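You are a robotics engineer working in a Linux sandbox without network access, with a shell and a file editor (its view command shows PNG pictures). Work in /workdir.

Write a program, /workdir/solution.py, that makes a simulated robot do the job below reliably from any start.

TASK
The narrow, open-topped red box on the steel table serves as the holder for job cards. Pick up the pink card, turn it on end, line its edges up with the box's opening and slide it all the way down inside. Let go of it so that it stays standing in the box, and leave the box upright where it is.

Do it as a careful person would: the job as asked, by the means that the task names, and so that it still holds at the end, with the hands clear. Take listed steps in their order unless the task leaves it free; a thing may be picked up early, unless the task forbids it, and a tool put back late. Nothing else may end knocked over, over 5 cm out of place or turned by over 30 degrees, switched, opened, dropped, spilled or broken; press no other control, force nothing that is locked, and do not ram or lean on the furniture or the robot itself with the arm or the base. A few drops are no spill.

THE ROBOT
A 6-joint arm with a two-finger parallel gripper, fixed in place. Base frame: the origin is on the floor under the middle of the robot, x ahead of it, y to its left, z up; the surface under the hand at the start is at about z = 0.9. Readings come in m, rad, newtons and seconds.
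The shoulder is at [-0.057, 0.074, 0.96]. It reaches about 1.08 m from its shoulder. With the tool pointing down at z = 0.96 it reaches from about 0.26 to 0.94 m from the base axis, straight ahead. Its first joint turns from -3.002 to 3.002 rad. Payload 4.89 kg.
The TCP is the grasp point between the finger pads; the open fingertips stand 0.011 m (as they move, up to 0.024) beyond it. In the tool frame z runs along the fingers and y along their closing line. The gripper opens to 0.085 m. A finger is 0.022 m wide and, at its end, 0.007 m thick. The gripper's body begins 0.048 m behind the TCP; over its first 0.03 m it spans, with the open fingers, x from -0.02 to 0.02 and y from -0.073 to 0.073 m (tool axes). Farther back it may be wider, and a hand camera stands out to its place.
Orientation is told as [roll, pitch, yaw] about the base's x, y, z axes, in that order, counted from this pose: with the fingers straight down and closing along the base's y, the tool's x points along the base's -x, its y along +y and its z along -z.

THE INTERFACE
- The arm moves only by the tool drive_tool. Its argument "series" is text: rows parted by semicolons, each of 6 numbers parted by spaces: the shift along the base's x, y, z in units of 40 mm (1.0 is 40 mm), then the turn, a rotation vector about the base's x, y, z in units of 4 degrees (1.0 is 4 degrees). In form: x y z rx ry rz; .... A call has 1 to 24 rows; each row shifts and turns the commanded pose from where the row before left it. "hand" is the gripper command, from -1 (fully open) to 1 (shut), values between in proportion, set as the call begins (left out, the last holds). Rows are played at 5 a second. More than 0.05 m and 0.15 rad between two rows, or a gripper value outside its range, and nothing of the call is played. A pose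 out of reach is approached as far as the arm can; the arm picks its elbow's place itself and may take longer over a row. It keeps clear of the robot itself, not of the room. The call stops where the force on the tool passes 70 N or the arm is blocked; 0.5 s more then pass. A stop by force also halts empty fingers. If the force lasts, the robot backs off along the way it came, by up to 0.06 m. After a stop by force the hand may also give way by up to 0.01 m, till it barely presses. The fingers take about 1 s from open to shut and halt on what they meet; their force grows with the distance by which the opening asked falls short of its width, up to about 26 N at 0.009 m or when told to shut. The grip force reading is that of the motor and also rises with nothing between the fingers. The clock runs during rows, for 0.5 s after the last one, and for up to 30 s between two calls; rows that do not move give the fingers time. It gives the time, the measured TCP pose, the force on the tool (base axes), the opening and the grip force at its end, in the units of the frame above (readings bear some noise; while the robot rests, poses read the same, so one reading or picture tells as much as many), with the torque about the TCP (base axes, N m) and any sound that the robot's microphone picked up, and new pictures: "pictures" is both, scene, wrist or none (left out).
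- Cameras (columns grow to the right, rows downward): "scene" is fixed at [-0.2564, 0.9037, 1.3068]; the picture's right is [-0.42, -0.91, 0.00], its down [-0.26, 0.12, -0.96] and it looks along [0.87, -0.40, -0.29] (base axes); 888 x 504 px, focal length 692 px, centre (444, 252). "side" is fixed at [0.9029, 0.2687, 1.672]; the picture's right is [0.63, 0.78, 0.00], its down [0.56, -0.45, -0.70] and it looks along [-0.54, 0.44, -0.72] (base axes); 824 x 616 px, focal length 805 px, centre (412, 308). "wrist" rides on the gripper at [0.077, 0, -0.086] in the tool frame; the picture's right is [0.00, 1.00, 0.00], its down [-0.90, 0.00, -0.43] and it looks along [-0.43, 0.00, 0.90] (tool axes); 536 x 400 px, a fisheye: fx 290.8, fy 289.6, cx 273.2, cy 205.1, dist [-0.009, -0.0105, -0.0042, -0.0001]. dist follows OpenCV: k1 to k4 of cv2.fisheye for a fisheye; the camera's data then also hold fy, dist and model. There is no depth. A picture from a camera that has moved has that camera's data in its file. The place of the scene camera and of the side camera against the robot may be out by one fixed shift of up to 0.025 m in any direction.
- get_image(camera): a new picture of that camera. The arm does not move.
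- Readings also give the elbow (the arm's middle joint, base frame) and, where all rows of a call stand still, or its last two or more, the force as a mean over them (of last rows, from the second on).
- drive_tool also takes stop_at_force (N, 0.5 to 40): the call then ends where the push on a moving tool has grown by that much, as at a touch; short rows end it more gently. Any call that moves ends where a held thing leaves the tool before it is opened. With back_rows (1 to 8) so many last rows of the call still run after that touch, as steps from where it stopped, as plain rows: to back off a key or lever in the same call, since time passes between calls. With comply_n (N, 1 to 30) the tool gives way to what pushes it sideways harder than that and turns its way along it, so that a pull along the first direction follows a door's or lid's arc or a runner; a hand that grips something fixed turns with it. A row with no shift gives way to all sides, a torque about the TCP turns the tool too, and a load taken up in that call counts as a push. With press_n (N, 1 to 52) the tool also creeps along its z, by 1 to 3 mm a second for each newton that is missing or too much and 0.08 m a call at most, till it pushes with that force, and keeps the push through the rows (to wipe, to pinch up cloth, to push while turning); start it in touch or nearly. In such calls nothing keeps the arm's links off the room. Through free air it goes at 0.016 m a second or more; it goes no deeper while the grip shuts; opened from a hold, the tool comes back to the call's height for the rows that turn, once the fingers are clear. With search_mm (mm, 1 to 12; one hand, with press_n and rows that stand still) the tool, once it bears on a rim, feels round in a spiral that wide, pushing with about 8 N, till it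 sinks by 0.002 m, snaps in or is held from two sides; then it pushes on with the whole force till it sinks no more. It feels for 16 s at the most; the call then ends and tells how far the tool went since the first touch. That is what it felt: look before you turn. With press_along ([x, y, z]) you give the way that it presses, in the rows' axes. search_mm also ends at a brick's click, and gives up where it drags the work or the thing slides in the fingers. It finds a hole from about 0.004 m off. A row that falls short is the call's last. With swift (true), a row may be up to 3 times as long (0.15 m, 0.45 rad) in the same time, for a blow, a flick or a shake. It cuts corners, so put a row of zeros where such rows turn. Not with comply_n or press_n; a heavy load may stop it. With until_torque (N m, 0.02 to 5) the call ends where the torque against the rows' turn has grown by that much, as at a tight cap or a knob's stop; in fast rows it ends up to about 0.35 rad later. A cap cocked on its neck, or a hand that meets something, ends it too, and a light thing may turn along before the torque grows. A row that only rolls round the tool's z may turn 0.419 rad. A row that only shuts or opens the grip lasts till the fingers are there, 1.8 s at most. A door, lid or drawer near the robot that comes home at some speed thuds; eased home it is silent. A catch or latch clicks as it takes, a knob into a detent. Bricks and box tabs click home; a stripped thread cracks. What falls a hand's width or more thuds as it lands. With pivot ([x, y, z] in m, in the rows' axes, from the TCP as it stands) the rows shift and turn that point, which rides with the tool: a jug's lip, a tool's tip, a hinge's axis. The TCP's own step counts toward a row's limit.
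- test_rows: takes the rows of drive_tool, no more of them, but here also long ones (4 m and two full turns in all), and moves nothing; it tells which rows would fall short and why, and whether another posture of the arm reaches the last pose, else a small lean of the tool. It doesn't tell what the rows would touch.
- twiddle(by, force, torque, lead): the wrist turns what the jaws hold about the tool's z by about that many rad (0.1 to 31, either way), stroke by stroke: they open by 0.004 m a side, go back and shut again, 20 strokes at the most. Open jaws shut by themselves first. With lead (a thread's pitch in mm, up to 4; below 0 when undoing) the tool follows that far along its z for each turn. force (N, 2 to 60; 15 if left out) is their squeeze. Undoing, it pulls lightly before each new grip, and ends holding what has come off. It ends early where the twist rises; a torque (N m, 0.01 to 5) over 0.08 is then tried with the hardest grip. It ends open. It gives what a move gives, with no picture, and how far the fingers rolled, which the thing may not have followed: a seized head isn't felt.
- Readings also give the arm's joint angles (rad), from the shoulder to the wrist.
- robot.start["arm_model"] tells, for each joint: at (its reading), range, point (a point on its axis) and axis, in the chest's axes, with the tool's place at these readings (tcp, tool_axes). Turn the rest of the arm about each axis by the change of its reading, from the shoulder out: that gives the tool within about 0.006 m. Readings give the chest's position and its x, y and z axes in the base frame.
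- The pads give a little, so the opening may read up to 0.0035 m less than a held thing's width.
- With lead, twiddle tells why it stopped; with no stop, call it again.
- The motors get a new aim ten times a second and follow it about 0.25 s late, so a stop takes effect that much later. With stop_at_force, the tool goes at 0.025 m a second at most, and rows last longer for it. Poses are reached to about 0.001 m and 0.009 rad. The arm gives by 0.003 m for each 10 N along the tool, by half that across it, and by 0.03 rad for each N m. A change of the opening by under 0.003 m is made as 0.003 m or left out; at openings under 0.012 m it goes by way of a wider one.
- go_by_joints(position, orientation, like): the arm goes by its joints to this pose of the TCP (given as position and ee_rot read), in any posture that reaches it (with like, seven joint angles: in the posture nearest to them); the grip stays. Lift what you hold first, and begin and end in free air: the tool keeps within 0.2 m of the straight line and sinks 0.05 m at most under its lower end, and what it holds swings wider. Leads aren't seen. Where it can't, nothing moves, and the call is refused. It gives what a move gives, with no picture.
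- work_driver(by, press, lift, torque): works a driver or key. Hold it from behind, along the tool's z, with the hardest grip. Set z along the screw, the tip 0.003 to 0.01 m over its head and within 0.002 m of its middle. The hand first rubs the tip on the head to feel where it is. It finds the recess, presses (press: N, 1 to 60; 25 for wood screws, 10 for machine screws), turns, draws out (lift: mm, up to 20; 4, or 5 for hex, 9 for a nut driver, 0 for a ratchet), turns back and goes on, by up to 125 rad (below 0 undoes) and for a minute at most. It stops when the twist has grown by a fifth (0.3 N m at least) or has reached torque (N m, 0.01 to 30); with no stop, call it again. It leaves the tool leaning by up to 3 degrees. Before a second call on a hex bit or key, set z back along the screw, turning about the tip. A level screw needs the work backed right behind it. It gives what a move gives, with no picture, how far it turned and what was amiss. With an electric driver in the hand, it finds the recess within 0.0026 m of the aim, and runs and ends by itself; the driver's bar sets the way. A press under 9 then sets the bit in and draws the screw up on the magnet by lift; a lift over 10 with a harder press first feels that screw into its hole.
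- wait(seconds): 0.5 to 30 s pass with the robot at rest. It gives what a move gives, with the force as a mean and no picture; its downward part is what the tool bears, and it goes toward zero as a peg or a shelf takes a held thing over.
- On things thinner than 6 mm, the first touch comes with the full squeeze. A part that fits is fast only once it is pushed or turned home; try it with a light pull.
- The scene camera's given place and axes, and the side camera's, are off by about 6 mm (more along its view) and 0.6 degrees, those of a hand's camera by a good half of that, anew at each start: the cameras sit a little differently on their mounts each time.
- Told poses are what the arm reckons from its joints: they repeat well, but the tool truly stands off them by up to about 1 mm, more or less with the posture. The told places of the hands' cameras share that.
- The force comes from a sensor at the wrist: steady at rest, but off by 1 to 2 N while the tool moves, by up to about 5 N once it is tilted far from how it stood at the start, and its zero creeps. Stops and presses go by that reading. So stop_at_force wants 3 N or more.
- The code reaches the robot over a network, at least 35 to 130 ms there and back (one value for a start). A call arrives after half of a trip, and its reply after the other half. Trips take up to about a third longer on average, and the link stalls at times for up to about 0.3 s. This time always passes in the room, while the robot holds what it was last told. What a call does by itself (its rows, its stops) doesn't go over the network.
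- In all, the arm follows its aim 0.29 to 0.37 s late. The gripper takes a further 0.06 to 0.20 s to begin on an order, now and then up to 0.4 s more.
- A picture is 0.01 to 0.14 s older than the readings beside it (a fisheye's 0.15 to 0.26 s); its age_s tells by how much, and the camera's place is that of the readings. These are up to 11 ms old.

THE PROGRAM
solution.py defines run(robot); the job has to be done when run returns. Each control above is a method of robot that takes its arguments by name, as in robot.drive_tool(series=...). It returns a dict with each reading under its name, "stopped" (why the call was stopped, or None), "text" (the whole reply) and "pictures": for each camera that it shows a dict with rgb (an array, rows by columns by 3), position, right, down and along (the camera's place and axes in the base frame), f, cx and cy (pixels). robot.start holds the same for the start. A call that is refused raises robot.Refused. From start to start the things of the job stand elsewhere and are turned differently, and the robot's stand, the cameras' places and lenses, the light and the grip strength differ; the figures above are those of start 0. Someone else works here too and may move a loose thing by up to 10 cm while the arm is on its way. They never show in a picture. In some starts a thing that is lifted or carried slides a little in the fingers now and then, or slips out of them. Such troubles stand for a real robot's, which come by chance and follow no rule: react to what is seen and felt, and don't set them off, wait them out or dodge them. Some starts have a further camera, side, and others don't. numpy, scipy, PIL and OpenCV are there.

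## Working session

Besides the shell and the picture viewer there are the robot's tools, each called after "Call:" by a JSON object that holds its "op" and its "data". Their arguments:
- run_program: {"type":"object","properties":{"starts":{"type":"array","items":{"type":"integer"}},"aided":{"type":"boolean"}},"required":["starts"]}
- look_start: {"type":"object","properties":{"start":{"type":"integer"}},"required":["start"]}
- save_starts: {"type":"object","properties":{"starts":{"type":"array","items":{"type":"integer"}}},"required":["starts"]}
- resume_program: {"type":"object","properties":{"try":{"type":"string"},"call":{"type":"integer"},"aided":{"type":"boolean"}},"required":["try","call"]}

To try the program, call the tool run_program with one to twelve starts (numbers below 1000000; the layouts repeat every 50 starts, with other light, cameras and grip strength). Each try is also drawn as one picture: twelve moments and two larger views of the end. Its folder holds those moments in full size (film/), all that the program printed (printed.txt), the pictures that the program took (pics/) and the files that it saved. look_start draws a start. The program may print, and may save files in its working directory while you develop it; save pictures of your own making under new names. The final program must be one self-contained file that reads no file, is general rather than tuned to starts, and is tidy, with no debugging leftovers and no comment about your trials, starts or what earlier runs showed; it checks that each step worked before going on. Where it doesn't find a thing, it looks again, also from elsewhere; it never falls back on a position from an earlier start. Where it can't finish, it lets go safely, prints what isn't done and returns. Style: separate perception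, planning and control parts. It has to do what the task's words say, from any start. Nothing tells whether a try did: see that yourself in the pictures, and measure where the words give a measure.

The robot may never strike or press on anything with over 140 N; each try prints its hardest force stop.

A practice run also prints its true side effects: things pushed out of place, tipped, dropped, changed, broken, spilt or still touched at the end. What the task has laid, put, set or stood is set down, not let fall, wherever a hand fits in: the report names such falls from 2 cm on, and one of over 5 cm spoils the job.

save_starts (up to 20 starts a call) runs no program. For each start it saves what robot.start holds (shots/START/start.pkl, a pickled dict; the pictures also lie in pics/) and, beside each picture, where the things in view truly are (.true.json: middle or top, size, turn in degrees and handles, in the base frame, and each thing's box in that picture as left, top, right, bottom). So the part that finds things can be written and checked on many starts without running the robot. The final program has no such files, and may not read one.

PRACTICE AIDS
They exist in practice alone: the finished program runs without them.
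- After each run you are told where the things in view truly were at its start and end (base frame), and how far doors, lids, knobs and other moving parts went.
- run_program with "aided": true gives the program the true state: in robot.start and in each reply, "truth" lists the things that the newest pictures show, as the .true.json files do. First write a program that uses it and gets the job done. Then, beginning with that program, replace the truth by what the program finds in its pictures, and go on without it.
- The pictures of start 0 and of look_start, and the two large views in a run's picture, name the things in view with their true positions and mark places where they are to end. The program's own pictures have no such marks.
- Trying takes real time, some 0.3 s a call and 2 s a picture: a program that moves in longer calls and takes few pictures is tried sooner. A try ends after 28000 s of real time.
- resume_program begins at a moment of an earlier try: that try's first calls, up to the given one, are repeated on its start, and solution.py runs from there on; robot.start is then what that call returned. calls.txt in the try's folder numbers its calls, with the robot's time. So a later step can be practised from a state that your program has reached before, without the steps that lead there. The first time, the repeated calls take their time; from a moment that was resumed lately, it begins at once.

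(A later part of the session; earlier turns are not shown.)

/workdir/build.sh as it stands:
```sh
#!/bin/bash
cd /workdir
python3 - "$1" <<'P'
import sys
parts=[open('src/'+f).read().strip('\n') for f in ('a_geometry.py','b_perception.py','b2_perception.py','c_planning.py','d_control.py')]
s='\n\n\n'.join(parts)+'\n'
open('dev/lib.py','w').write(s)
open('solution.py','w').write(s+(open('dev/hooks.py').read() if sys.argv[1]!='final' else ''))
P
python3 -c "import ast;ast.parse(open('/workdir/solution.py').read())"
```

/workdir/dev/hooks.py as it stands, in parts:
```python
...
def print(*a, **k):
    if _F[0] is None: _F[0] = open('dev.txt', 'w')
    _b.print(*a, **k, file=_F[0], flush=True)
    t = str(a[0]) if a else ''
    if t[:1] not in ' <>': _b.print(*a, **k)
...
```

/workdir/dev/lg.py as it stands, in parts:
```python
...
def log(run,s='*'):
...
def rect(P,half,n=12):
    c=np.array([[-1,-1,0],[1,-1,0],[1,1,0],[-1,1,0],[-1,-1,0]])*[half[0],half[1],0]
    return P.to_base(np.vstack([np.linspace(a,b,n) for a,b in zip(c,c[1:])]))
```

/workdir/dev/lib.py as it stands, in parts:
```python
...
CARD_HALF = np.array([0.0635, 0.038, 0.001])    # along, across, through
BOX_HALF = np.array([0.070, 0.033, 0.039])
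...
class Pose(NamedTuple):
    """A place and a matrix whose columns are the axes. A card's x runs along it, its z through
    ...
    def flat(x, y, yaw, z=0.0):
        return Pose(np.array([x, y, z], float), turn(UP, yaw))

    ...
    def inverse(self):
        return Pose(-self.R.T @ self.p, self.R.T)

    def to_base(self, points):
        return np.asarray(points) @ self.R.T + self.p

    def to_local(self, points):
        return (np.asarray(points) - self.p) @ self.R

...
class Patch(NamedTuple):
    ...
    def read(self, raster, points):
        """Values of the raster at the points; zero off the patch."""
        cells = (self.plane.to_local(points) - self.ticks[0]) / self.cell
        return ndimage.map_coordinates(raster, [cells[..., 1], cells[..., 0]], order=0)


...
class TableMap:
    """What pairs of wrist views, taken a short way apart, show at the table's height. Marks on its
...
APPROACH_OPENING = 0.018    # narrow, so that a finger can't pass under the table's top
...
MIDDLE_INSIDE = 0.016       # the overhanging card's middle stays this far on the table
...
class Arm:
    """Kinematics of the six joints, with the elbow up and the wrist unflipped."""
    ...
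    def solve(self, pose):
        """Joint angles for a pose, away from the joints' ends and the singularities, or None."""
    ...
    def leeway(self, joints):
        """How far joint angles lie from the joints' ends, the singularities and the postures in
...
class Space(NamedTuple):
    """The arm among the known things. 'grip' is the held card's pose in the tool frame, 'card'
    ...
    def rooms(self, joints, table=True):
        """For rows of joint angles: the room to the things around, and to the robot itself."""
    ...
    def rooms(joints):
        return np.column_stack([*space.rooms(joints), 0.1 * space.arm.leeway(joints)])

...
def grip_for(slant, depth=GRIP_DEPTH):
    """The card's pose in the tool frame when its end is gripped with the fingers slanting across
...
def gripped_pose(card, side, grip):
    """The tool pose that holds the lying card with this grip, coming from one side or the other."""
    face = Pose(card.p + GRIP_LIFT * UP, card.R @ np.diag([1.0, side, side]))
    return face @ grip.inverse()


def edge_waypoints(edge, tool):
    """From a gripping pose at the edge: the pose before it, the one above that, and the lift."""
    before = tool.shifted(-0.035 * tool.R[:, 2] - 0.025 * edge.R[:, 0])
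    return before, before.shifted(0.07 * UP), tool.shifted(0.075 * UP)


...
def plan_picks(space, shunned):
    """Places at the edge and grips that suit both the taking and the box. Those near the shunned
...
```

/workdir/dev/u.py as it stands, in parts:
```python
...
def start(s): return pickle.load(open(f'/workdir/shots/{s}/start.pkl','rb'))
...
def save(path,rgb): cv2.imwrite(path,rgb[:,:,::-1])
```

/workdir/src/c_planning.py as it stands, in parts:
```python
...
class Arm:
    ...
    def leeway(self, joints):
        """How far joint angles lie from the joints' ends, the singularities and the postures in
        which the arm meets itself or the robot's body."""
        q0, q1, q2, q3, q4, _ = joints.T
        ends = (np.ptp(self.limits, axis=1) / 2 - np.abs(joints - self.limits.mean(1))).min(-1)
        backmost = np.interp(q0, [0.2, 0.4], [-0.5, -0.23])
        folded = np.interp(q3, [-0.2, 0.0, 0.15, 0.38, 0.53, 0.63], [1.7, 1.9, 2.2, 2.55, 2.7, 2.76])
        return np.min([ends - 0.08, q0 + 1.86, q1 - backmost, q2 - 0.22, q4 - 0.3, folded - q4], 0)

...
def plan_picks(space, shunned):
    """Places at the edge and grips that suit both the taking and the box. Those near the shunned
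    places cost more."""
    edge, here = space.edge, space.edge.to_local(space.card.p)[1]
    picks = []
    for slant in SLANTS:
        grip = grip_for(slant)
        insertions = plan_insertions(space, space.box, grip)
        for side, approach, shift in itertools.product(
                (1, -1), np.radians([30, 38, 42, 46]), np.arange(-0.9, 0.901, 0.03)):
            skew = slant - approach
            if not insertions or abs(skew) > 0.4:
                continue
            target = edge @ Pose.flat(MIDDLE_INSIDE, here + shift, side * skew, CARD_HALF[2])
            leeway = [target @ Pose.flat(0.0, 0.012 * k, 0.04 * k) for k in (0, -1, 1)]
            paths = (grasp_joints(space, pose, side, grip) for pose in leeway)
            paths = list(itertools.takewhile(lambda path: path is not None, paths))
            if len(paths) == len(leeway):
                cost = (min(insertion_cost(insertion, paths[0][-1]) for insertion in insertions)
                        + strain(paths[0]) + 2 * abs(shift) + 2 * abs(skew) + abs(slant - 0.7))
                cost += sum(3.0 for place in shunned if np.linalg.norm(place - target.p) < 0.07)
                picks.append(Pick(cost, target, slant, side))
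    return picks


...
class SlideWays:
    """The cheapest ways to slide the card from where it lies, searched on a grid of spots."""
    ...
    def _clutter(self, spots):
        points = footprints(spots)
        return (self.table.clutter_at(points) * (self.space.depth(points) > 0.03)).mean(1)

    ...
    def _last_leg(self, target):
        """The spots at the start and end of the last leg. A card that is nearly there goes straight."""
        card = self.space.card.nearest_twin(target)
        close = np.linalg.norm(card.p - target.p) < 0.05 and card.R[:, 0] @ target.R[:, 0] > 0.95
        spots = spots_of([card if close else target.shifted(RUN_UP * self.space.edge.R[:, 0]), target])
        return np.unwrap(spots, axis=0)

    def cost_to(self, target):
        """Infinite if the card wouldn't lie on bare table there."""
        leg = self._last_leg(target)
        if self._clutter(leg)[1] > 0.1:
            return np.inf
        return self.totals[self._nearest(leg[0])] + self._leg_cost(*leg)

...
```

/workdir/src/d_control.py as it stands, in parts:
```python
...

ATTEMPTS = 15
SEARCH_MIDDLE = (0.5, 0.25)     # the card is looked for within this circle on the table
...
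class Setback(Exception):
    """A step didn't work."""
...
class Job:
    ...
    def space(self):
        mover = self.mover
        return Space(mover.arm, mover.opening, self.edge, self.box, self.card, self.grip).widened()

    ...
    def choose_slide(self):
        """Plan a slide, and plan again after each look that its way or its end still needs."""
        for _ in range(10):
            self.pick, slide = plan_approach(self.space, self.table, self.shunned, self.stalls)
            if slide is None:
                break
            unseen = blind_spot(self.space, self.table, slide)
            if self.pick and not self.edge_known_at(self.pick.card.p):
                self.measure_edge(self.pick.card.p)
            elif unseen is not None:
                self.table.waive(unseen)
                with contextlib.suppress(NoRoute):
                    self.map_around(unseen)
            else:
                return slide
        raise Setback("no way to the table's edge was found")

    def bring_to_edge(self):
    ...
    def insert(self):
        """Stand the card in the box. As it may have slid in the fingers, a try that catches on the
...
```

```bash
cd /workdir && cat >> dev/hooks.py <<'E'
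_pa = plan_approach
_PA = []
def plan_approach(space, table, shunned, stalls):
    r = _pa(space, table, shunned, stalls)
    if len(_PA) < 8:
        _PA.append(dict(space={k: (tuple(v) if isinstance(v, Pose) else v) for k, v in space._asdict().items() if k != 'arm'}, clutter=table.clutter.astype(np.float16), unseen=table.unseen.astype(bool), count=table.count.astype(np.uint8), floor=table.floor.astype(np.uint8), shunned=list(shunned), stalls=stalls))
        import gzip
        _pickle.dump(_PA, gzip.open('pa.pkl.gz', 'wb', 1))
    return r
E
sed -i 's/^ATTEMPTS = 15/ATTEMPTS = 2/' src/d_control.py && ./build.sh dev && sed -i 's/^ATTEMPTS = 2/ATTEMPTS = 15/' src/d_control.py; cat dev/mock.py
```

```text
"""Kinematic mock of the whole job with true perception: finds planning dead ends."""
import sys,time,os; sys.path.insert(0,'/workdir/dev')
os.environ['OMP_NUM_THREADS']=os.environ['OPENBLAS_NUM_THREADS']='1'
args=sys.argv[1:]; sys.argv=sys.argv[:1]
from lg import *
import lib
DEP=[.2,.054,.181,.051,.245,.247,.33,.348,.053,.099,.255,.103,.178,.181,.071,.046,.123,.167,.124,.265,.288,.152,.227,.2,.03,.105,.145,.24,.085,.205]
DEP+=[0]*10; EDG=[.245,.275,.305,.275,.275,.349,.24,.315,.303,.275]
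def layout(s):
    d=start(s); T=truth(s); c=T['job card']; b=T.get('tea box')
    card=Pose.flat(*c['centre'][:2],np.radians(c['yaw']),0.901)
    if b: box=Pose.flat(*b.get('top',b.get('centre'))[:2],np.radians(b['yaw']),0.9)
    else: box=max((x for k in ('scene','side') for x in spot_boxes(View(d['pictures'][k]))),key=lambda x:x[1])[0]
    yaw=np.radians(-42.3 if s==23 else 2.7); edge=Pose.flat(*(card.p-DEP[s]*turn(UP,yaw)[:,0])[:2],yaw,0.9)
    if s>=30: edge=Pose.flat(*(EDG[s-30]*turn(UP,yaw)[:2,0]),yaw,0.9)
    return d,card,box,edge@Pose.flat(0,-edge.p@edge.R[:,1],0)
LAY={s:layout(s) for s in range(40)}
class W: pass
FACE=lattice(np.linspace(-1,1,9),np.linspace(-1,1,6),[0])*CARD_HALF
def obst(p):
    """0 bare, 1 raised/off table, 2 pale"""
    l=W.edge.to_local(p); ins=lambda c,h:(np.abs(l[...,:2]-c)<h).all(-1)
    return np.where(ins(W.tp,[.035,.02]),2,ins(W.sp,[.125,.15])|(l[...,1]<W.end)|(l[...,1]>W.end+1.62)|(l[...,0]<0))
def hits(card):
    p=card.to_base(FACE); l=W.edge.to_local(p); return ((obst(p)>0)&(l[:,0]>0.01)&(l[:,1]>W.end)).any() or obst(card.p)>0
def free(card): return block_distance(card.to_base(FACE),W.box.shifted(0.03*UP),BOX_HALF).min()>0.002 and W.edge.to_local(card.p)[0]>0.02 and not hits(card)
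def V(pose,tool,opening):
    pic=dict(LAY[0][0]['pictures']['wrist'],position=pose.p,right=pose.R[:,0],down=pose.R[:,1],along=pose.R[:,2])
    return View(pic,0.0,tool,opening)
def sees(view,p,lim=0.62):
    l=view.pose.to_local(p); return np.hypot(l[0],l[1])<np.tan(lim)*l[2]
class TM(lib.TableMap):
    ok=False
    def add(s,views,card,box):
        s.ok|=min(W.edge.to_local(v.pose.p)[0] for v in views)<0.2
        c=((views[1].pose.p[:2]+1.05)/0.002).astype(int); w=np.s_[max(c[1]-190,0):c[1]+190,max(c[0]-190,0):c[0]+190]; P=s.points[w]
        cov=off_card(card,P)<0.006; s.waived[w]+=cov
        seen=~cov&(np.linalg.norm(P-views[1].pose.p,axis=-1)<0.46)
        for v in views: seen&=v.sample(P)[1]; seen[seen]=~hidden_by_box(v.pose.p,box,P[seen])
        o=obst(P); s.count[w]+=seen; s.matches[w]+=seen*(o!=1); s.pale[w]+=seen*(o==2); s._find_clutter(); W.pairs+=1
    def rough_edge(s): return W.edge if s.ok else None
class M(lib.Mover):
    def _play(s,rows,**o):
        for r in rows:
            new=Pose(s.tool.p+0.04*r[:3],turn(r[3:],np.radians(4))@s.tool.R)
            if 'press_n' in o and W.pressed:
                W.card=new@s.tool.inverse()@W.card; W.hit+=hits(W.card) or box_distance(W.card.to_base(FACE),W.box).min()<=0; W.trail.append(W.card)
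            tip=new.p[2]+fingertip_reach(s.opening)*new.R[2,2]
            if 'stop_at_force' in o and s.opening==SLIDE_OPENING and tip<0.902+0.011*np.hypot(*new.R[:2,2]): W.pressed=True; return 'touch'
            if 'stop_at_force' in o and W.held is not None and (new@W.held).to_base(FACE)[:,2].min()<0.902 and r[2]<0: return 'touch'
            s.tool=new; W.rows+=1
            if W.held is not None and 'stop_at_force' not in o:
                W.card=new@W.held; W.carried+=1
                if W.carried==W.drop_at:
                    for _ in range(50):
                        c=Pose.flat(*(W.card.p[:2]+W.rng.normal(0,0.05,2)),W.rng.uniform(0,6.3),0.901)
                        if free(c): W.card,W.held,s.width=c,None,0.0; s._j(); return 'left'
        if 'hand' in o:
            s.width=s.opening
            if s.opening==0 and np.linalg.norm(W.card.p-s.tool.p)<0.07: W.held=s.tool.inverse()@W.card; s.width=0.0024
            elif W.held is not None: W.card=s.tool@W.held; W.held=None
        s._j()
    def _j(s):
        lw=s.arm.leeway; s.arm.leeway=lambda q:1; q=s.arm.solve(s.tool); del s.arm.leeway
        q[5]=s.joints[5]+wrap(q[5]-s.joints[5]) if False else q[5]; s.joints=q
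    def can_follow(s,p): return True
    def rest(s): pass
    def lift_off(s): W.pressed=False; super().lift_off()
class E(lib.Eyes):
    def wrist(s): return V(s.mover.tool@s.mount,s.mover.tool,s.mover.width)
    def fixed(s): return [None]
def face(): return Sighting(Pose.flat(*W.card.p[:2],W.card.yaw,0.902),1,1,1)
lib.Mover,lib.Eyes,lib.TableMap=M,E,TM
lib.find_card=lambda v,pl,r: face() if W.card.p[2]<0.91 and (v is None or sees(v,W.card.p)) else None
def fc(v,g,visible=0.4):
    f=face().pose.nearest_twin(g); v.rgb=v.rgb*0; vis=fit_outline(v,f,CARD_HALF,lambda c:c[...,0],1).visible
    return face()._replace(pose=f) if np.linalg.norm(g.p-W.card.p)<0.02 and vis>visible else None
lib.fit_card=fc
lib.spot_boxes=lambda v:[(W.box,1)]
lib.fit_edge=lambda v,g,c: W.edge@Pose.flat(0,W.edge.to_local(v[1].pose.p)[1],0)
lib.wrist_camera_error=lambda s:np.zeros(3)
lib.find_box=lambda v,n:W.box
lib.fit_box=lambda v,g,support:W.box
lib.refit_box=lambda v,g:W.box
lib.match_box=lambda v,n,r:(W.box,1)
lib.find_card_at_box=lambda v,b: W.card if np.linalg.norm(W.card.p-b.p)<0.15 else None
def trial(seed,verbose=False):
    s=seed%40; rng=W.rng=np.random.default_rng(seed)
    d,card,box,W.edge=LAY[s]; W.card,W.box=card,box; W.hit=W.pairs=0; W.trail=[]
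    for _ in range(300):
        W.sp=np.array([0.26,rng.uniform(-.2,.15)+(0 if seed>=1000 else min(W.edge.to_local(card.p)[1]-0.4,0))]); W.tp=W.sp+[0.09,0.4]; W.end=W.sp[1]-rng.uniform(.2,.5)
        if seed>=1000:
            W.box=W.edge@Pose.flat(rng.uniform(.045,.2),rng.uniform(.35,.75)-W.edge.p@W.edge.R[:,1],rng.uniform(0,6.3))
            W.card=Pose.flat(rng.uniform(.3,.78),rng.uniform(.2,.75),rng.uniform(0,6.3),0.901)
            if np.hypot(*W.card.p[:2])>0.95: continue
        elif seed>=40:
            W.box=Pose.flat(*(box.p[:2]+rng.uniform(-.06,.06,2)),rng.uniform(0,6.3),0.9)
            W.card=Pose.flat(*(card.p[:2]+rng.uniform(-.09,.09,2)),rng.uniform(0,6.3),0.901)
        if free(W.card) and (seed<40 or np.linalg.norm(W.card.p-W.box.p)>0.16 and W.edge.to_local(W.box.p)[0]>0.04): break
    c0=W.card; W.held=None; W.pressed=False; W.rows=W.carried=0; W.drop_at=rng.integers(12,60) if seed>=40 else -1
    lib.ATTEMPTS=3; out=[]; lib.print=lambda t: out.append(t); t0=time.process_time()
    n=[0]; sl=lib.Job.slide
    def slide(self,plan):
        n[0]+=1
        if verbose: print('slide',self.pick and self.pick.card.p.round(2),[(*c.p[:2].round(3).tolist(),round(np.degrees(c.yaw))) for c in plan.cards],round(np.degrees(plan.hold.yaw)))
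        return sl(self,plan)
    lib.Job.slide=slide
    lib.run(type('R',(),{'start':d,'Refused':KeyError})); lib.Job.slide=sl
    msgs=[m[9:45] for m in out[:-1] if 'left' not in m]
    bad=msgs or 'Not' in out[-1] or n[0]>4 or W.hit
    if bad or verbose: print(seed,'lay',s,out[-1][:8],'slides',n[0],'pairs',W.pairs,'hit',W.hit,'rows',W.rows,'cpu %.0f'%(time.process_time()-t0),{m:msgs.count(m) for m in msgs},'card',c0.p[:2].round(2),'now',W.card.p.round(2),'%.0f'%np.degrees(W.card.yaw),'box',W.box.p[:2].round(2),'%.0f'%np.degrees(W.box.yaw),'edge %.2f'%(W.edge.p@W.edge.R[:,0]),flush=True)
    if verbose:
        im=np.repeat(np.array([200,90,255],np.uint8)[obst(lib.TableMap().points[200::2,500::2])][...,None],3,-1)
        px=lambda p:((p[:,:2]+1.05-[1.0,0.4])/0.004).astype(np.int32)
        for c in W.trail[::3]: cv2.polylines(im,[px(rect(c,CARD_HALF,2))],1,(255,0,200))
        cv2.fillPoly(im,[px(rect(W.box,BOX_HALF,2))],(255,0,0)); cv2.putText(im,str(seed),(5,15),0,0.5,(255,255,0),1); IMS.append(im); save('/tmp/a.png',grid(IMS,min(len(IMS),6)))
    return bad
IMS=[]
if __name__=='__main__':
    seeds=list(eval(args[0])); print(sum(bool(trial(k,len(args)>1)) for k in seeds),'noted of',len(seeds))
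```

Call:
{"op": "run_program", "data": {"starts": [41], "aided": true}}

```text
start 41: the program ran to its end; ended at 185 s after 122 calls; force stops 0; side effects: none; picture: runs/046_start41/film.png
truly, at the start (base frame, m): job card middle [0.378, -0.343, 0.901], turned 29.0 degrees; tea box top [0.785, -0.301, 0.903], turned -5.0 degrees; type plate middle [0.464, -0.597, 0.902], turned -45.0 degrees
truly, at the end (base frame, m): job card middle [0.789, -0.326, 0.966], turned -95.0 degrees; tea box top [0.785, -0.301, 0.903], turned -5.0 degrees; tea box middle [0.785, -0.301, 0.939], turned -5.0 degrees
truly, parts that move: fixture test button slides from 0 (shut) to 5 (open) mm: -0 at the start, -0 to -0 on the way, -0 at the end; fixture power switch turns from 0 (shut) to 90 (open) degrees: 0 at the start, 0 to 0 on the way, 0 at the end
Done: the card stands in the box.
END tilt 97 [0.903, 1.029]
```

```bash
cd /workdir && grep -v "#" runs/046_start41/dev.txt | cut -c1-260 | head -90; cat dev/lg.py
```

```text
      TRUE job card [ 0.378 -0.343  0.901] yaw 29.0 tilt 0 [0.9, 0.902] 
      TRUE tea box [ 0.785 -0.301  0.903] yaw -5.0 tilt None None 
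> attempt
>> stand_card
>>> take_from_table
>>>> spot_things
<<<< spot_things cpu 1.3 | card err -4.9 3.7 mm 0.9 deg | box err 22.6 -31.8 mm 5.0 deg | edge -  | werr [0. 0. 0.]
>>>> survey
<<<< survey cpu 2.8 | card err -0.7 0.0 mm 0.7 deg | box err 22.6 -31.8 mm 5.0 deg | edge 0.3750 -44.00 depth 0.1347 | werr [ 0.1941  3.0243 -0.9127]
>>>> measure_box
<<<< measure_box cpu 0.6 | card err -0.7 0.0 mm 0.7 deg | box err 0.4 -1.5 mm 1.1 deg | edge 0.3750 -44.00 depth 0.1347 | werr [ 0.1941  3.0243 -0.9127]
>>>> bring_to_edge
>>>>> choose_slide
    plan_approach pick c3.09 y0.17 yaw-48 sl42 s-1 slide hold 180 (0.377 -0.343 30) (0.499 -0.182 4) (0.620 -0.021 -22) (0.741 0.140 -48) (0.709 0.171 -48)
>>>>>> measure_edge
>>>>>>> map_around
<<<<<<< map_around cpu 1.0 | card err -0.7 0.0 mm 0.7 deg | box err 0.4 -1.5 mm 1.1 deg | edge 0.3750 -44.00 depth 0.1347 | werr [ 0.1941  3.0243 -0.9127]
<<<<<< measure_edge cpu 1.3 | card err -0.7 0.0 mm 0.7 deg | box err 0.4 -1.5 mm 1.1 deg | edge 0.3859 -41.94 depth 0.1240 | werr [ 0.1941  3.0243 -0.9127]
    plan_approach pick c3.51 y0.18 yaw-56 sl52 s-1 slide hold 180 (0.377 -0.343 -150) (0.495 -0.180 -119) (0.613 -0.017 -87) (0.731 0.145 -56) (0.698 0.176 -56)
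>>>>>> map_around
<<<<<< map_around cpu 1.1 | card err -0.7 0.0 mm 0.7 deg | box err 0.4 -1.5 mm 1.1 deg | edge 0.3859 -41.94 depth 0.1240 | werr [ 0.1941  3.0243 -0.9127]
    plan_approach pick c3.51 y0.18 yaw-56 sl52 s-1 slide hold 180 (0.377 -0.343 -150) (0.495 -0.180 -119) (0.613 -0.017 -87) (0.731 0.145 -56) (0.698 0.176 -56)
>>>>>> map_around
<<<<<< map_around cpu 1.0 | card err -0.7 0.0 mm 0.7 deg | box err 0.4 -1.5 mm 1.1 deg | edge 0.3859 -41.94 depth 0.1240 | werr [ 0.1941  3.0243 -0.9127]
    plan_approach pick c3.51 y0.18 yaw-56 sl52 s-1 slide hold 180 (0.377 -0.343 -150) (0.495 -0.180 -119) (0.613 -0.017 -87) (0.731 0.145 -56) (0.698 0.176 -56)
>>>>>> map_around
<<<<<< map_around cpu 1.0 | card err -0.7 0.0 mm 0.7 deg | box err 0.4 -1.5 mm 1.1 deg | edge 0.3859 -41.94 depth 0.1240 | werr [ 0.1941  3.0243 -0.9127]
    plan_approach pick c3.51 y0.18 yaw-56 sl52 s-1 slide hold 180 (0.377 -0.343 -150) (0.495 -0.180 -119) (0.613 -0.017 -87) (0.731 0.145 -56) (0.698 0.176 -56)
<<<<< choose_slide cpu 9.3 | card err -0.7 0.0 mm 0.7 deg | box err 0.4 -1.5 mm 1.1 deg | edge 0.3859 -41.94 depth 0.1240 | werr [ 0.1941  3.0243 -0.9127]
>>>>> slide
>>>>>> card_stayed
<<<<<< card_stayed cpu 0.0 | card err -0.9 0.1 mm 0.9 deg | box err 0.4 -1.5 mm 1.1 deg | edge 0.3859 -41.94 depth 0.1237 | werr [ 0.1941  3.0243 -0.9127]
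>>>>>> card_stayed
<<<<<< card_stayed cpu 0.0 | card err -1.6 0.7 mm 0.8 deg | box err 0.4 -1.5 mm 1.1 deg | edge 0.3859 -41.94 depth 0.1228 | werr [ 0.1941  3.0243 -0.9127]
>>>>>> drag
      TRUE job card [ 0.484 -0.201  0.901] yaw 57.0 tilt 0 [0.9, 0.902] 
      TRUE job card [ 0.497 -0.181  0.901] yaw 61.0 tilt 0 [0.9, 0.902] 
<<<<<< drag cpu 0.0 | card err -1.2 -0.7 mm 0.2 deg | box err 0.4 -1.5 mm 1.1 deg | edge 0.3859 -41.94 depth 0.1043 | werr [ 0.1941  3.0243 -0.9127]
>>>>>> card_stayed
      TRUE job card [ 0.498 -0.181  0.901] yaw 61.0 tilt 0 [0.9, 0.902] 
<<<<<< card_stayed cpu 0.0 | card err -2.4 -0.7 mm 0.1 deg | box err 0.4 -1.5 mm 1.1 deg | edge 0.3859 -41.94 depth 0.1042 | werr [ 0.1941  3.0243 -0.9127]
>>>>>> drag
      TRUE job card [ 0.598 -0.037  0.901] yaw 88.0 tilt 0 [0.9, 0.902] 
      TRUE job card [ 0.613 -0.016  0.901] yaw 92.0 tilt 0 [0.9, 0.902] 
<<<<<< drag cpu 0.0 | card err 0.7 -1.2 mm 0.2 deg | box err 0.4 -1.5 mm 1.1 deg | edge 0.3859 -41.94 depth 0.0821 | werr [ 0.1941  3.0243 -0.9127]
>>>>>> card_stayed
<<<<<< card_stayed cpu 0.0 | card err -1.0 -1.2 mm 0.1 deg | box err 0.4 -1.5 mm 1.1 deg | edge 0.3859 -41.94 depth 0.0808 | werr [ 0.1941  3.0243 -0.9127]
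>>>>>> drag
      TRUE job card [0.716 0.125 0.901] yaw 120.0 tilt 0 [0.9, 0.902] 
      TRUE job card [0.731 0.146 0.901] yaw 124.0 tilt 0 [0.9, 0.902] 
<<<<<< drag cpu 0.0 | card err 0.6 -0.5 mm 0.1 deg | box err 0.4 -1.5 mm 1.1 deg | edge 0.3859 -41.94 depth 0.0610 | werr [ 0.1941  3.0243 -0.9127]
>>>>>> card_stayed
<<<<<< card_stayed cpu 0.0 | card err -0.4 -1.9 mm 0.1 deg | box err 0.4 -1.5 mm 1.1 deg | edge 0.3859 -41.94 depth 0.0612 | werr [ 0.1941  3.0243 -0.9127]
>>>>>> drag
      TRUE job card [0.701 0.178 0.901] yaw 124.0 tilt 0 [0.9, 0.902] 
<<<<<< drag cpu 0.0 | card err -1.5 -2.9 mm 0.2 deg | box err 0.4 -1.5 mm 1.1 deg | edge 0.3859 -41.94 depth 0.0174 | werr [ 0.1941  3.0243 -0.9127]
      TRUE job card [0.699 0.179 0.901] yaw 124.0 tilt 0 [0.9, 0.902] 
<<<<< slide cpu 0.2 | card err 0.5 -3.9 mm 0.2 deg | box err 0.4 -1.5 mm 1.1 deg | edge 0.3859 -41.94 depth 0.0174 | werr [ 0.1941  3.0243 -0.9127]
>>>>> look_at_card
<<<<< look_at_card cpu 0.2 | card err 0.8 -0.4 mm 0.1 deg | box err 0.4 -1.5 mm 1.1 deg | edge 0.3859 -41.94 depth 0.0153 | werr [ 0.1941  3.0243 -0.9127]
<<<< bring_to_edge cpu 9.7 | card err 0.8 -0.4 mm 0.1 deg | box err 0.4 -1.5 mm 1.1 deg | edge 0.3859 -41.94 depth 0.0153 | werr [ 0.1941  3.0243 -0.9127]
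>>>> take_at_edge
>>>>> grasp
      TRUE job card [0.699 0.179 0.903] yaw 124.0 tilt 0 [0.901, 0.904] 
      TRUE job card [0.7   0.179 0.978] yaw 124.0 tilt 0 [0.977, 0.98] INHAND [-0.3  0.   0.2] ext 0.002
<<<<< grasp cpu 0.0 | card - | box err 0.4 -1.5 mm 1.1 deg | edge 0.3859 -41.94  | werr [ 0.1941  3.0243 -0.9127]
<<<< take_at_edge cpu 0.3 | card - | box err 0.4 -1.5 mm 1.1 deg | edge 0.3859 -41.94  | werr [ 0.1941  3.0243 -0.9127]
<<< take_from_table cpu 14.8 | card - | box err 0.4 -1.5 mm 1.1 deg | edge 0.3859 -41.94  | werr [ 0.1941  3.0243 -0.9127]
>>> insert
>>>> line_up
      TRUE job card [ 0.743 -0.155  1.021] yaw 100.0 tilt 72 [0.96, 1.083] INHAND [ 1.2 -1.7  0.2] ext 0.126
      TRUE job card [ 0.691 -0.305  1.086] yaw -119.0 tilt 94 [1.021, 1.151] INHAND [ 0.9 -2.2  0.3] ext 0.127
      TRUE job card [ 0.787 -0.306  1.084] yaw -126.0 tilt 95 [1.019, 1.149] INHAND [ 3.6 -2.4  0.4] ext 0.127
<<<< line_up cpu 0.8 | card - | box err 0.4 -1.5 mm 1.1 deg | edge 0.3859 -41.94  | werr [ 0.1941  3.0243 -0.9127]
>>>> lower
      TRUE job card [ 0.787 -0.315  1.003] yaw -130.0 tilt 94 [0.938, 1.068] INHAND [ 3.  -2.5 -0.2] ext 0.127
      TRUE job card [ 0.786 -0.322  0.968] yaw -125.0 tilt 94 [0.903, 1.033] INHAND [ 3.  -2.  -0.1] ext 0.127
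      TRUE job card [ 0.786 -0.322  0.968] yaw -126.0 tilt 94 [0.903, 1.033] INHAND [ 3.1 -2.  -0. ] ext 0.127
<<<< lower cpu 0.2 | card - | box err 0.4 -1.5 mm 1.1 deg | edge 0.3859 -41.94  | werr [ 0.1941  3.0243 -0.9127]
>>>> let_go
      TRUE job card [ 0.789 -0.326  0.966] yaw -95.0 tilt 97 [0.903, 1.029] 
<<<< let_go cpu 0.0 | card - | box err 0.4 -1.5 mm 1.1 deg | edge 0.3859 -41.94  | werr [ 0.1941  3.0243 -0.9127]
<<< insert cpu 0.9 | card - | box err 0.4 -1.5 mm 1.1 deg | edge 0.3859 -41.94  | werr [ 0.1941  3.0243 -0.9127]
>>>> inspect_box
<<<< inspect_box cpu 1.8 | card err3 [ 1.   0.8 -0.8] tilt 81 | box err 0.2 -0.7 mm 0.3 deg | edge 0.3859 -41.94 depth 0.4191 | werr [ 0.1941  3.0243 -0.9127]
<< stand_card cpu 17.5 | card err3 [ 1.   0.8 -0.8] tilt 81 | box err 0.2 -0.7 mm 0.3 deg | edge 0.3859 -41.94 depth 0.4191 | werr [ 0.1941  3.0243 -0.9127]
< attempt cpu 17.5 | card err3 [ 1.   0.8 -0.8] tilt 81 | box err 0.2 -0.7 mm 0.3 deg | edge 0.3859 -41.94 depth 0.4191 | werr [ 0.1941  3.0243 -0.9127]
Done: the card stands in the box.
import sys,glob,pickle; sys.path.insert(0,'/workdir/dev')
from u import *
from lib import *
def tool_of(st): return Pose(np.array(st['position']),Rotation.from_euler('xyz',st['ee_rot']).as_matrix()@TOOL_DOWN)
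def starts(run): return sorted(int(d.split('start')[-1]) for d in glob.glob('/workdir/runs/%03d_*'%int(run)))
def log(run,s='*'):
    d=glob.glob('/workdir/runs/%03d_start%s'%(int(run),s))[0]
    L=pickle.load(open((glob.glob(d+'/log.pkl')+glob.glob(d+'/*/log.pkl'))[0],'rb'))
    for e in L['log']:
        e['pic']['rgb']=cv2.imdecode(e['pic']['rgb'],1); e['tool']=tool_of(e['state'])
        e['job']={k:(None if v is None else Pose(*v)) for k,v in e['job'].items()}
        if e['cam']=='wrist':
            R=View(e['pic']).pose.R; e['view']=View(e['pic'],R@e['werr'],e['tool'],e['state']['gripper_width'])
        else: e['view']=View(e['pic'])
        e['T']={}
        for t in e['truth'] or []: e['T'][t['name']]=t
    return L['log'],L['start']
def tpose(t,z): return Pose.flat(*t.get('centre',t.get('top'))[:2],np.radians(t['yaw']),z)
def draw(im,view,pts,col=(0,255,0),sc=1):
    px,ok=view.project(np.asarray(pts))
    for p,o in zip(px.reshape(-1,2),ok.reshape(-1)):
        if o and abs(p).max()<5000: cv2.circle(im,(int(round(p[0]*sc*16)),int(round(p[1]*sc*16))),12,col,-1,cv2.LINE_AA,4)
def rect(P,half,n=12):
    c=np.array([[-1,-1,0],[1,-1,0],[1,1,0],[-1,1,0],[-1,-1,0]])*[half[0],half[1],0]
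    return P.to_base(np.vstack([np.linspace(a,b,n) for a,b in zip(c,c[1:])]))
```

```bash
cd /workdir && python - <<'E'
import cv2,glob,numpy as np
fs=sorted(glob.glob('runs/045_start41/pics/*_wrist.png'))[:24]
ims=[]
for f in fs:
    im=cv2.resize(cv2.imread(f),(268,200)); cv2.putText(im,f.split('/')[-1][:3],(5,15),0,.5,(0,255,255),1); ims.append(im)
cv2.imwrite('/tmp/a.png',np.vstack([np.hstack(ims[i:i+6]) for i in range(0,24,6)]))
E
```

```text
(no output)
```

View /tmp/a.png

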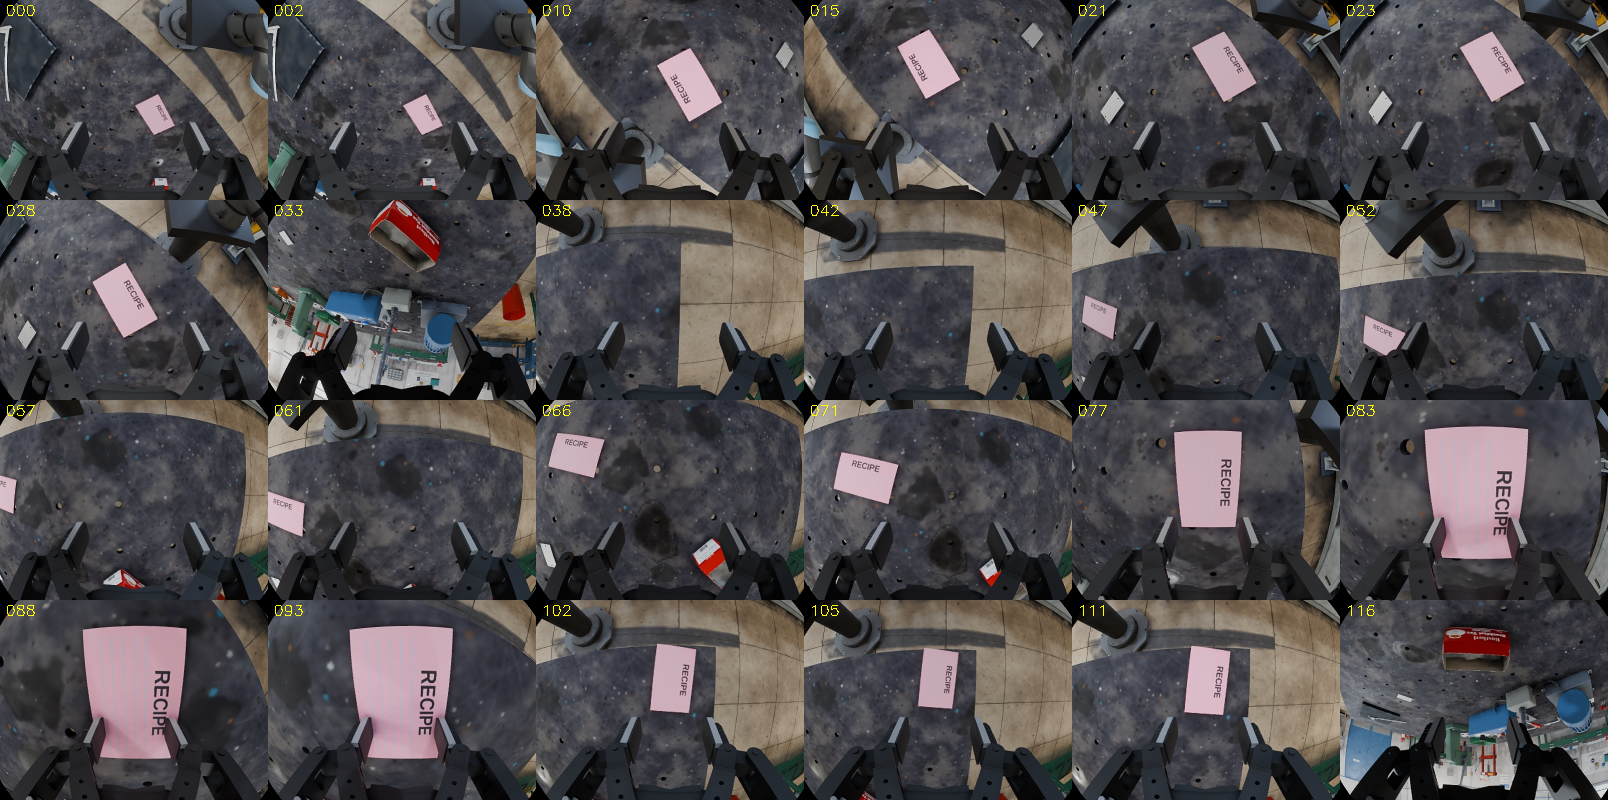

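```bash
cd /workdir && ./build.sh dev && cat > dev/t_pa.py <<'E'
import sys,gzip; sys.path.insert(0,'/workdir/dev')
args=sys.argv[1:]; sys.argv=sys.argv[:1]
from lg import *
def load(run,s,k=-1):
    PA=pickle.load(gzip.open(glob.glob('/workdir/runs/%03d_start%d/**/pa.pkl.gz'%(run,s),recursive=True)[0]))[k]
    _,st=log(run,s)
    sp=Space(Arm(st),**{k:(Pose(*v) if isinstance(v,tuple) else v) for k,v in PA['space'].items()})
    t=TableMap(); t.clutter=PA['clutter'].astype(np.float32); t.unseen=PA['unseen'].astype(np.float32); t.count=PA['count'].astype(np.float32); t.floor=PA['floor'].astype(np.float32)
    return sp,t
if __name__=='__main__':
    sp,t=load(int(args[0]),int(args[1]))
    print(sp.arm.hand,sp.arm.wrist,sp.arm.wrist_aside,sp.arm.limits)
    foot=sp.edge.to_local(sp.arm.base); print(foot)
    import collections
    D=collections.defaultdict(list)
    for p in plan_picks(sp,[]):
        l=sp.edge.inverse()@p.card
        D[(p.side,round(np.degrees(p.slant)),round(np.degrees(p.slant-p.side*l.yaw)))].append(round(l.p[1]-foot[1],2))
    for k in sorted(D): print(k,[float(x) for x in D[k]])
    im=np.stack([np.clip(t.clutter*170,0,255),(t.count>0)*90,(t.floor>0)*255],-1).astype(np.uint8)
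    px=lambda p:((p[:,:2]+1.05)/0.002).astype(np.int32)
    cv2.polylines(im,[px(rect(sp.card,CARD_HALF,2)),px(rect(sp.box,BOX_HALF,2)),px(sp.edge.to_base([[0,-2,0],[0,2,0]]))],1,(255,255,255))
    cv2.circle(im,px(sp.arm.base[None])[0].tolist(),30,(255,255,0),1)
    save('/tmp/a.png',im[:800,400:])
E
python dev/t_pa.py 46 41
```

```text
0.24214443999999996 0.09997111000000002 0.13403616000000002 [[-2.9671  2.9671]
 [-1.6581  1.9548]
 [ 0.0349  2.8623]
 [-1.1519  4.7648]
 [-2.9671  2.9671]
 [-3.0543  3.0543]]
[-0.3412 -0.4931  0.0599]
(-1, 32, 30) [0.68, 0.71, 0.74, 0.77, 0.8, 0.83, 0.86]
(-1, 32, 38) [0.59, 0.62, 0.65, 0.68, 0.71]
(-1, 32, 42) [0.59]
(-1, 42, 30) [0.68, 0.71, 0.74, 0.77, 0.8, 0.83, 0.86]
(-1, 42, 38) [0.59, 0.62, 0.65, 0.68]
(-1, 42, 42) [0.59]
(-1, 52, 30) [0.68, 0.71, 0.74, 0.77, 0.8, 0.83, 0.86]
(-1, 52, 38) [0.56, 0.59, 0.62, 0.65]
```

View /tmp/a.png

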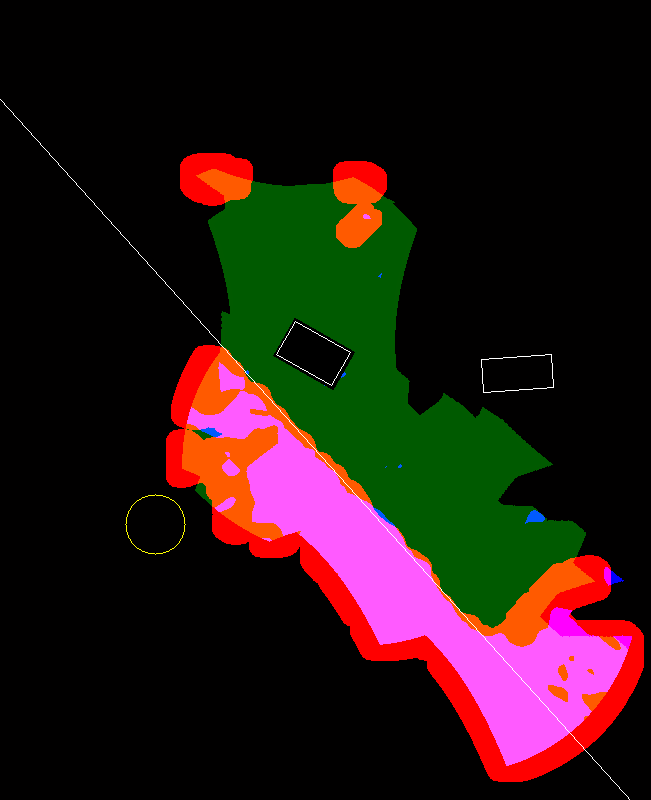

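```bash
cd /workdir && cat > dev/t_feas.py <<'E'
import sys; sys.path.insert(0,'/workdir/dev')
from t_pa import *
sp,t=load(46,41)
foot=sp.edge.to_local(sp.arm.base)
def why(space,card,side,grip):
    tool=gripped_pose(card,side,grip); before,above,lifted=edge_waypoints(space.edge,tool)
    arm=space.arm; out=[]
    for P in (tool,before,above,lifted):
        arm.leeway=lambda q:1; q=arm.solve(P); del arm.leeway
        if q is None: return 'r'
        e=np.ptp(arm.limits,axis=1)/2-np.abs(q-arm.limits.mean(1))
        if q[2]<0.22: return 'R'
        if e.min()<0.08: return str(e.argmin())
        if q[0]<-1.86: return 'a'
        if q[1]<np.interp(q[0],[0.2,0.4],[-0.5,-0.23]): return 'b'
        if q[4]<0.3: return 's'
        if q[4]>2.76: return 'S'
        if arm.leeway(q)<=0: return 'f'
        out.append(q)
    if np.abs(np.diff(out,axis=0)).max()>2: return 'j'
    a,o=space._replace(opening=APPROACH_OPENING,card=None,grip=None).rooms(np.array(out))
    if o.min()<=0: return 'o'
    if a.min()<0.006: return 't'
    return '#'
if __name__=='__main__':
  al=np.arange(-0.6,0.9,0.02)
  print(' '*11+''.join('%-10.1f'%a for a in al[::10]))
  for side in (1,-1):
    for ap in (-10,0,10,20,25,30,34,38,42,46,50,55,60):
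        slant=np.radians(np.clip(ap+10,32,62)); skew=slant-np.radians(ap)
        print('%2d %3d %3.0f'%(side,ap,np.degrees(slant)),''.join(why(sp,sp.edge@Pose.flat(MIDDLE_INSIDE,foot[1]+a,side*skew,0.001),side,grip_for(slant)) for a in al))
E
python dev/t_feas.py
```

```text
           -0.6      -0.4      -0.2      0.0       0.2       0.4       0.6       0.8       
 1 -10  32 aaaaaaaaaaaaaaaaaaaaarrrrrrrrrrrrrrrrrrrrrrrrrr3333333ooooooooooooooottSSSR
 1   0  32 aaaaaaaaaaaaaaaaaaarrrrrrrrrrrrrrrrrrrrrrrrr3333333SSSSSSSSSSSSSSSSSSSS4RRR
 1  10  32 aaaaaaaaaaaaaaaarrrrrrrrrrrrrrrrrrrrrrrrrr333333SSSSS4444444444444444RRRRRR
 1  20  32 aaaaaaa3333333rrrrrrrrrrrrrrrrrrrrrrrrr3333334444444444444444444444RRRRRRRR
 1  25  35 aaaaaa3333333rrrrrrrrrrrrrrrrrrrrrrrrr3333344444444444444444444444RRRRRRRRR
 1  30  40 aaaaaa333333rrrrrrrrrrrrrrrrrrrrrrrrr3333444444444444444444444444RRRRRRRRRR
 1  34  44 aaaaa333333rrrrrrrrrrrrrrrrrrrrrrrrr33334444444444444444444SSSSSSRRRRRRRRRR
 1  38  48 aaaaa333333rrrrrrrrrrrrrrrrrrrrrrrr333344444444444444SSSSSSSSSSSRRRRRRRRRRR
 1  42  52 aaaa3333333rrrrrrrrrrrrrrrrrrrrrrr333344444444444SSSSSSSSSSffffRRRRRRRRRRRR
 1  46  56 aaaa333333rrrrrrrrrrrrrrrrrrrrrrr3334444444444SSSSSSSSffffffffRRRRRRRRRRRRR
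 1  50  60 aaa3333333rrrrrrrrrrrrrrrrrrrrrr33344444444SSSSSSSffffffffffffRRRRRRRRRRRRR
 1  55  62 aaa3333333rrrrrrrrrrrrrrrrrrrrr3334444444SSSSStttttttffffffffRRRRRRRRRRRRRR
 1  60  62 aaa3333333rrrrrrrrrrrrrrrrrrr333444444SSSSttttttttttttffffffRRRRRRRRRRRRRRR
-1 -10  32 aaaaaaaa33aaaarrrrrrrrrrrrrrrrrrrrrrrrrr333333SSSSS4444444444444444RRRRRRRR
-1   0  32 aaaaaaaaaaaaaaaaarrrrrrrrrrrrrrrrrrrrrrrrr3333333SSSSSSSSSSSSSSSSSSSS4RRRRR
-1  10  32 aaaaaaaaaaaaaaaaaaarrrrrrrrrrrrrrrrrrrrrrrrrr3333333oooooooooooooooSSSSSRRR
-1  20  32 aaaaaaaaaaaaaaaaaaaaaarrrrrrrrrrrrrrrrrrrrrrrrr33333333ooooooooooooooo#####
-1  25  35 aaaaaaaaaaaaaaaaaaaaaaarrrrrrrrrrrrrrrrrrrrrrrrr33333333oooooooooo#########
-1  30  40 aaaaaaaaaaaaaaaaaaaaaaaarrrrrrrrrrrrrrrrrrrrrrrrr33333333ooo###############
-1  34  44 aaaaaaaaaaaaaaaaaaaaaaaaarrrrrrrrrrrrrrrrrrrrrrrrr3333333##################
-1  38  48 aaaaaaaaaaaaaaaaaaaaaaaaaarrrrrrrrrrrrrrrrrrrrrrrr33333333#################
-1  42  52 aaaaaaaaaaaaaaaaaaaaaaaaaaarrrrrrrrrrrrrrrrrrrrrrr333333333#####ttttttttttt
-1  46  56 aaaaaaaaaaaaaaaaaaaaaaaaaaaarrrrrrrrrrrrrrrrrrrrrrr33333333tttttttttttttttt
-1  50  60 aaaaaaaaaaaaaaaaaaaaaaaaaaaaarrrrrrrrrrrrrrrrrrrrrr333333333ttttttttttttttt
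-1  55  62 aaaaaaaaaaaaaaaaaaaaaaaaaaaaaarrrrrrrrrrrrrrrrrrrrr333333333ttttttttttttttt
-1  60  62 Raaaaaaaaaaaaaaaaaaaaaaaaaaaaaaarrrrrrrrrrrrrrrrrrr3333333333tttttttttttttt
```

```bash
cd /workdir && cat > solution.py <<'E'
def run(robot):
    print(robot.start["stopped"]); print(robot.start["text"][:900])
E
```

```text
(no output)
```

Call:
{"op": "resume_program", "data": {"try": "runs/045_start41", "call": 79}}

```text
start 41: the program ran to its end; ended at 105 s after 0 calls; force stops 0; side effects: job card is still touched; picture: runs/047_start41/film.png
truly, at the start (base frame, m): job card middle [0.378, -0.343, 0.901], turned 29.0 degrees; tea box top [0.785, -0.301, 0.903], turned -5.0 degrees; type plate middle [0.464, -0.597, 0.902], turned -45.0 degrees
truly, at the end (base frame, m): job card middle [0.708, 0.114, 0.901], turned -51.0 degrees; tea box top [0.785, -0.301, 0.903], turned -5.0 degrees; tea box middle [0.785, -0.301, 0.939], turned -5.0 degrees
stopped in row 21: the held thing left the tool; the commanded pose is now the measured one
time_s: 105.0
position: [0.7207, 0.0974, 0.9225]
ee_rot: [0.0, -0.005, -0.878]
ft_force: [0.2, 0.1, 1.4]
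moment: [-0.08, 0.06, 0.0]
gripper_width: 0.0568
gripper_force: 0.6
joint angles: [-0.056, 0.49, 0.0, 1.531, 2.025, 1.574, 0.824]
elbow: [0.2608, -0.0038, 1.3351]
joints allow a turn about the tool's z of: [2.094, -3.84]
chest position: [0.0001, 0.0, 0.9599]
chest axes: [[1.0, 0.0001, 0.0], [-0.0001, 1.0, -0.0002], [0.0, 0.0002, 1.0]]
stopped in row 21: the held thing left the tool; the commanded pose is now the measured one
```

```bash
cd /workdir && cat dev/ed.py && python - <<'E'
import sys; sys.path.insert(0,'dev')
s=open('src/c_planning.py').read()
s=s.replace("(1, -1), np.radians([30, 38, 42, 46]), np.arange(-0.9, 0.901, 0.03)):","(1, -1), np.radians([30, 34, 38, 42, 46]), np.arange(-0.9, 0.901, 0.01)):")
s=s.replace("ends - 0.08,","ends - 0.06,")
open('src/c_planning.py','w').write(s)
s=open('src/d_control.py').read()
s=s.replace("""                return slide
        raise Setback("no way""","""                return slide
        self.edge = None
        raise Setback("no way""")
open('src/d_control.py','w').write(s)
E
./build.sh dev; cat > /tmp/t.py <<'E'
import sys,time; sys.path.insert(0,'/workdir/dev')
from t_pa import *
sp,t=load(46,41)
foot=sp.edge.to_local(sp.arm.base)
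t0=time.process_time(); P=plan_picks(sp,[]); print(time.process_time()-t0,len(P))
W=SlideWays(sp,t)
for p in P:
    l=sp.edge.inverse()@p.card
    if l.p[1]-foot[1]<0.6: print(round(np.degrees(p.slant)),round(np.degrees(p.slant-p.side*l.yaw)),round(l.p[1]-foot[1],3),'%.2f %.2f'%(p.cost,W.cost_to(p.card)),W._clutter(W._last_leg(p.card)))
t0=time.process_time(); plan_approach(sp,t,[],0); print(time.process_time()-t0)
E
python /tmp/t.py
```

```text
def sub(p,old,new,count=1):
    s=open(p).read(); assert old in s,(p,old[:60]); open(p,'w').write(s.replace(old,new,count))
def between(p,a,b,new):
    s=open(p).read(); i=s.index(a); j=s.index(b,i) if b else len(s); open(p,'w').write(s[:i]+new+s[j:])
A,B,B2,C,D=['/workdir/src/'+f for f in ('a_geometry.py','b_perception.py','b2_perception.py','c_planning.py','d_control.py')]
H='/workdir/dev/hooks.py'
2.306834544 203
32 34 0.557 3.28 inf [0.9259 0.3704]
32 34 0.567 3.29 inf [1.5093 0.5833]
32 34 0.577 3.30 inf [1.8796 0.9537]
32 34 0.587 3.31 inf [2.3056 1.0093]
32 34 0.597 3.33 inf [2.2037 1.0926]
32 38 0.567 3.41 inf [1.5093 0.7685]
32 38 0.577 3.43 inf [2.0648 0.8241]
32 38 0.587 3.44 inf [2.3056 1.3519]
32 38 0.597 3.45 inf [2.2315 0.9352]
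32 42 0.587 3.56 inf [2.4907 1.0093]
32 42 0.597 3.58 inf [2.2593 1.0926]
42 34 0.557 3.26 7.27 [0.5833 0.    ]
42 34 0.567 3.27 inf [1.1389 0.5833]
42 34 0.577 3.29 inf [2.0648 0.5833]
42 34 0.587 3.31 inf [2.0926 1.1667]
42 34 0.597 3.32 inf [2.8889 1.0093]
42 38 0.557 3.10 10.25 [0.9259 0.    ]
42 38 0.567 3.11 inf [0.9537 0.5833]
42 38 0.577 3.13 inf [1.8796 0.9537]
42 38 0.587 3.15 inf [1.9074 1.1667]
42 38 0.597 3.16 inf [2.6759 1.3796]
42 42 0.577 2.97 inf [1.8796 0.9537]
42 42 0.587 2.98 inf [2.463  1.0093]
42 42 0.597 3.00 inf [2.3611 1.2222]
52 34 0.557 3.68 4.59 [0.3981 0.    ]
52 34 0.567 3.70 inf [0.7685 0.213 ]
52 34 0.577 3.72 inf [1.3796 0.6111]
52 34 0.587 3.73 inf [2.0926 0.6111]
52 34 0.597 3.75 inf [2.5185 1.1944]
52 38 0.547 3.49 2.89 [0. 0.]
52 38 0.557 3.51 4.33 [0.213 0.   ]
52 38 0.567 3.53 inf [1.1389 0.1852]
52 38 0.577 3.55 inf [1.75   0.5833]
52 38 0.587 3.57 inf [2.1204 0.7963]
52 38 0.597 3.58 inf [2.7037 1.1667]
52 42 0.567 3.36 inf [1.1389 0.5833]
52 42 0.577 3.38 inf [1.9352 0.5833]
2.651220643
```

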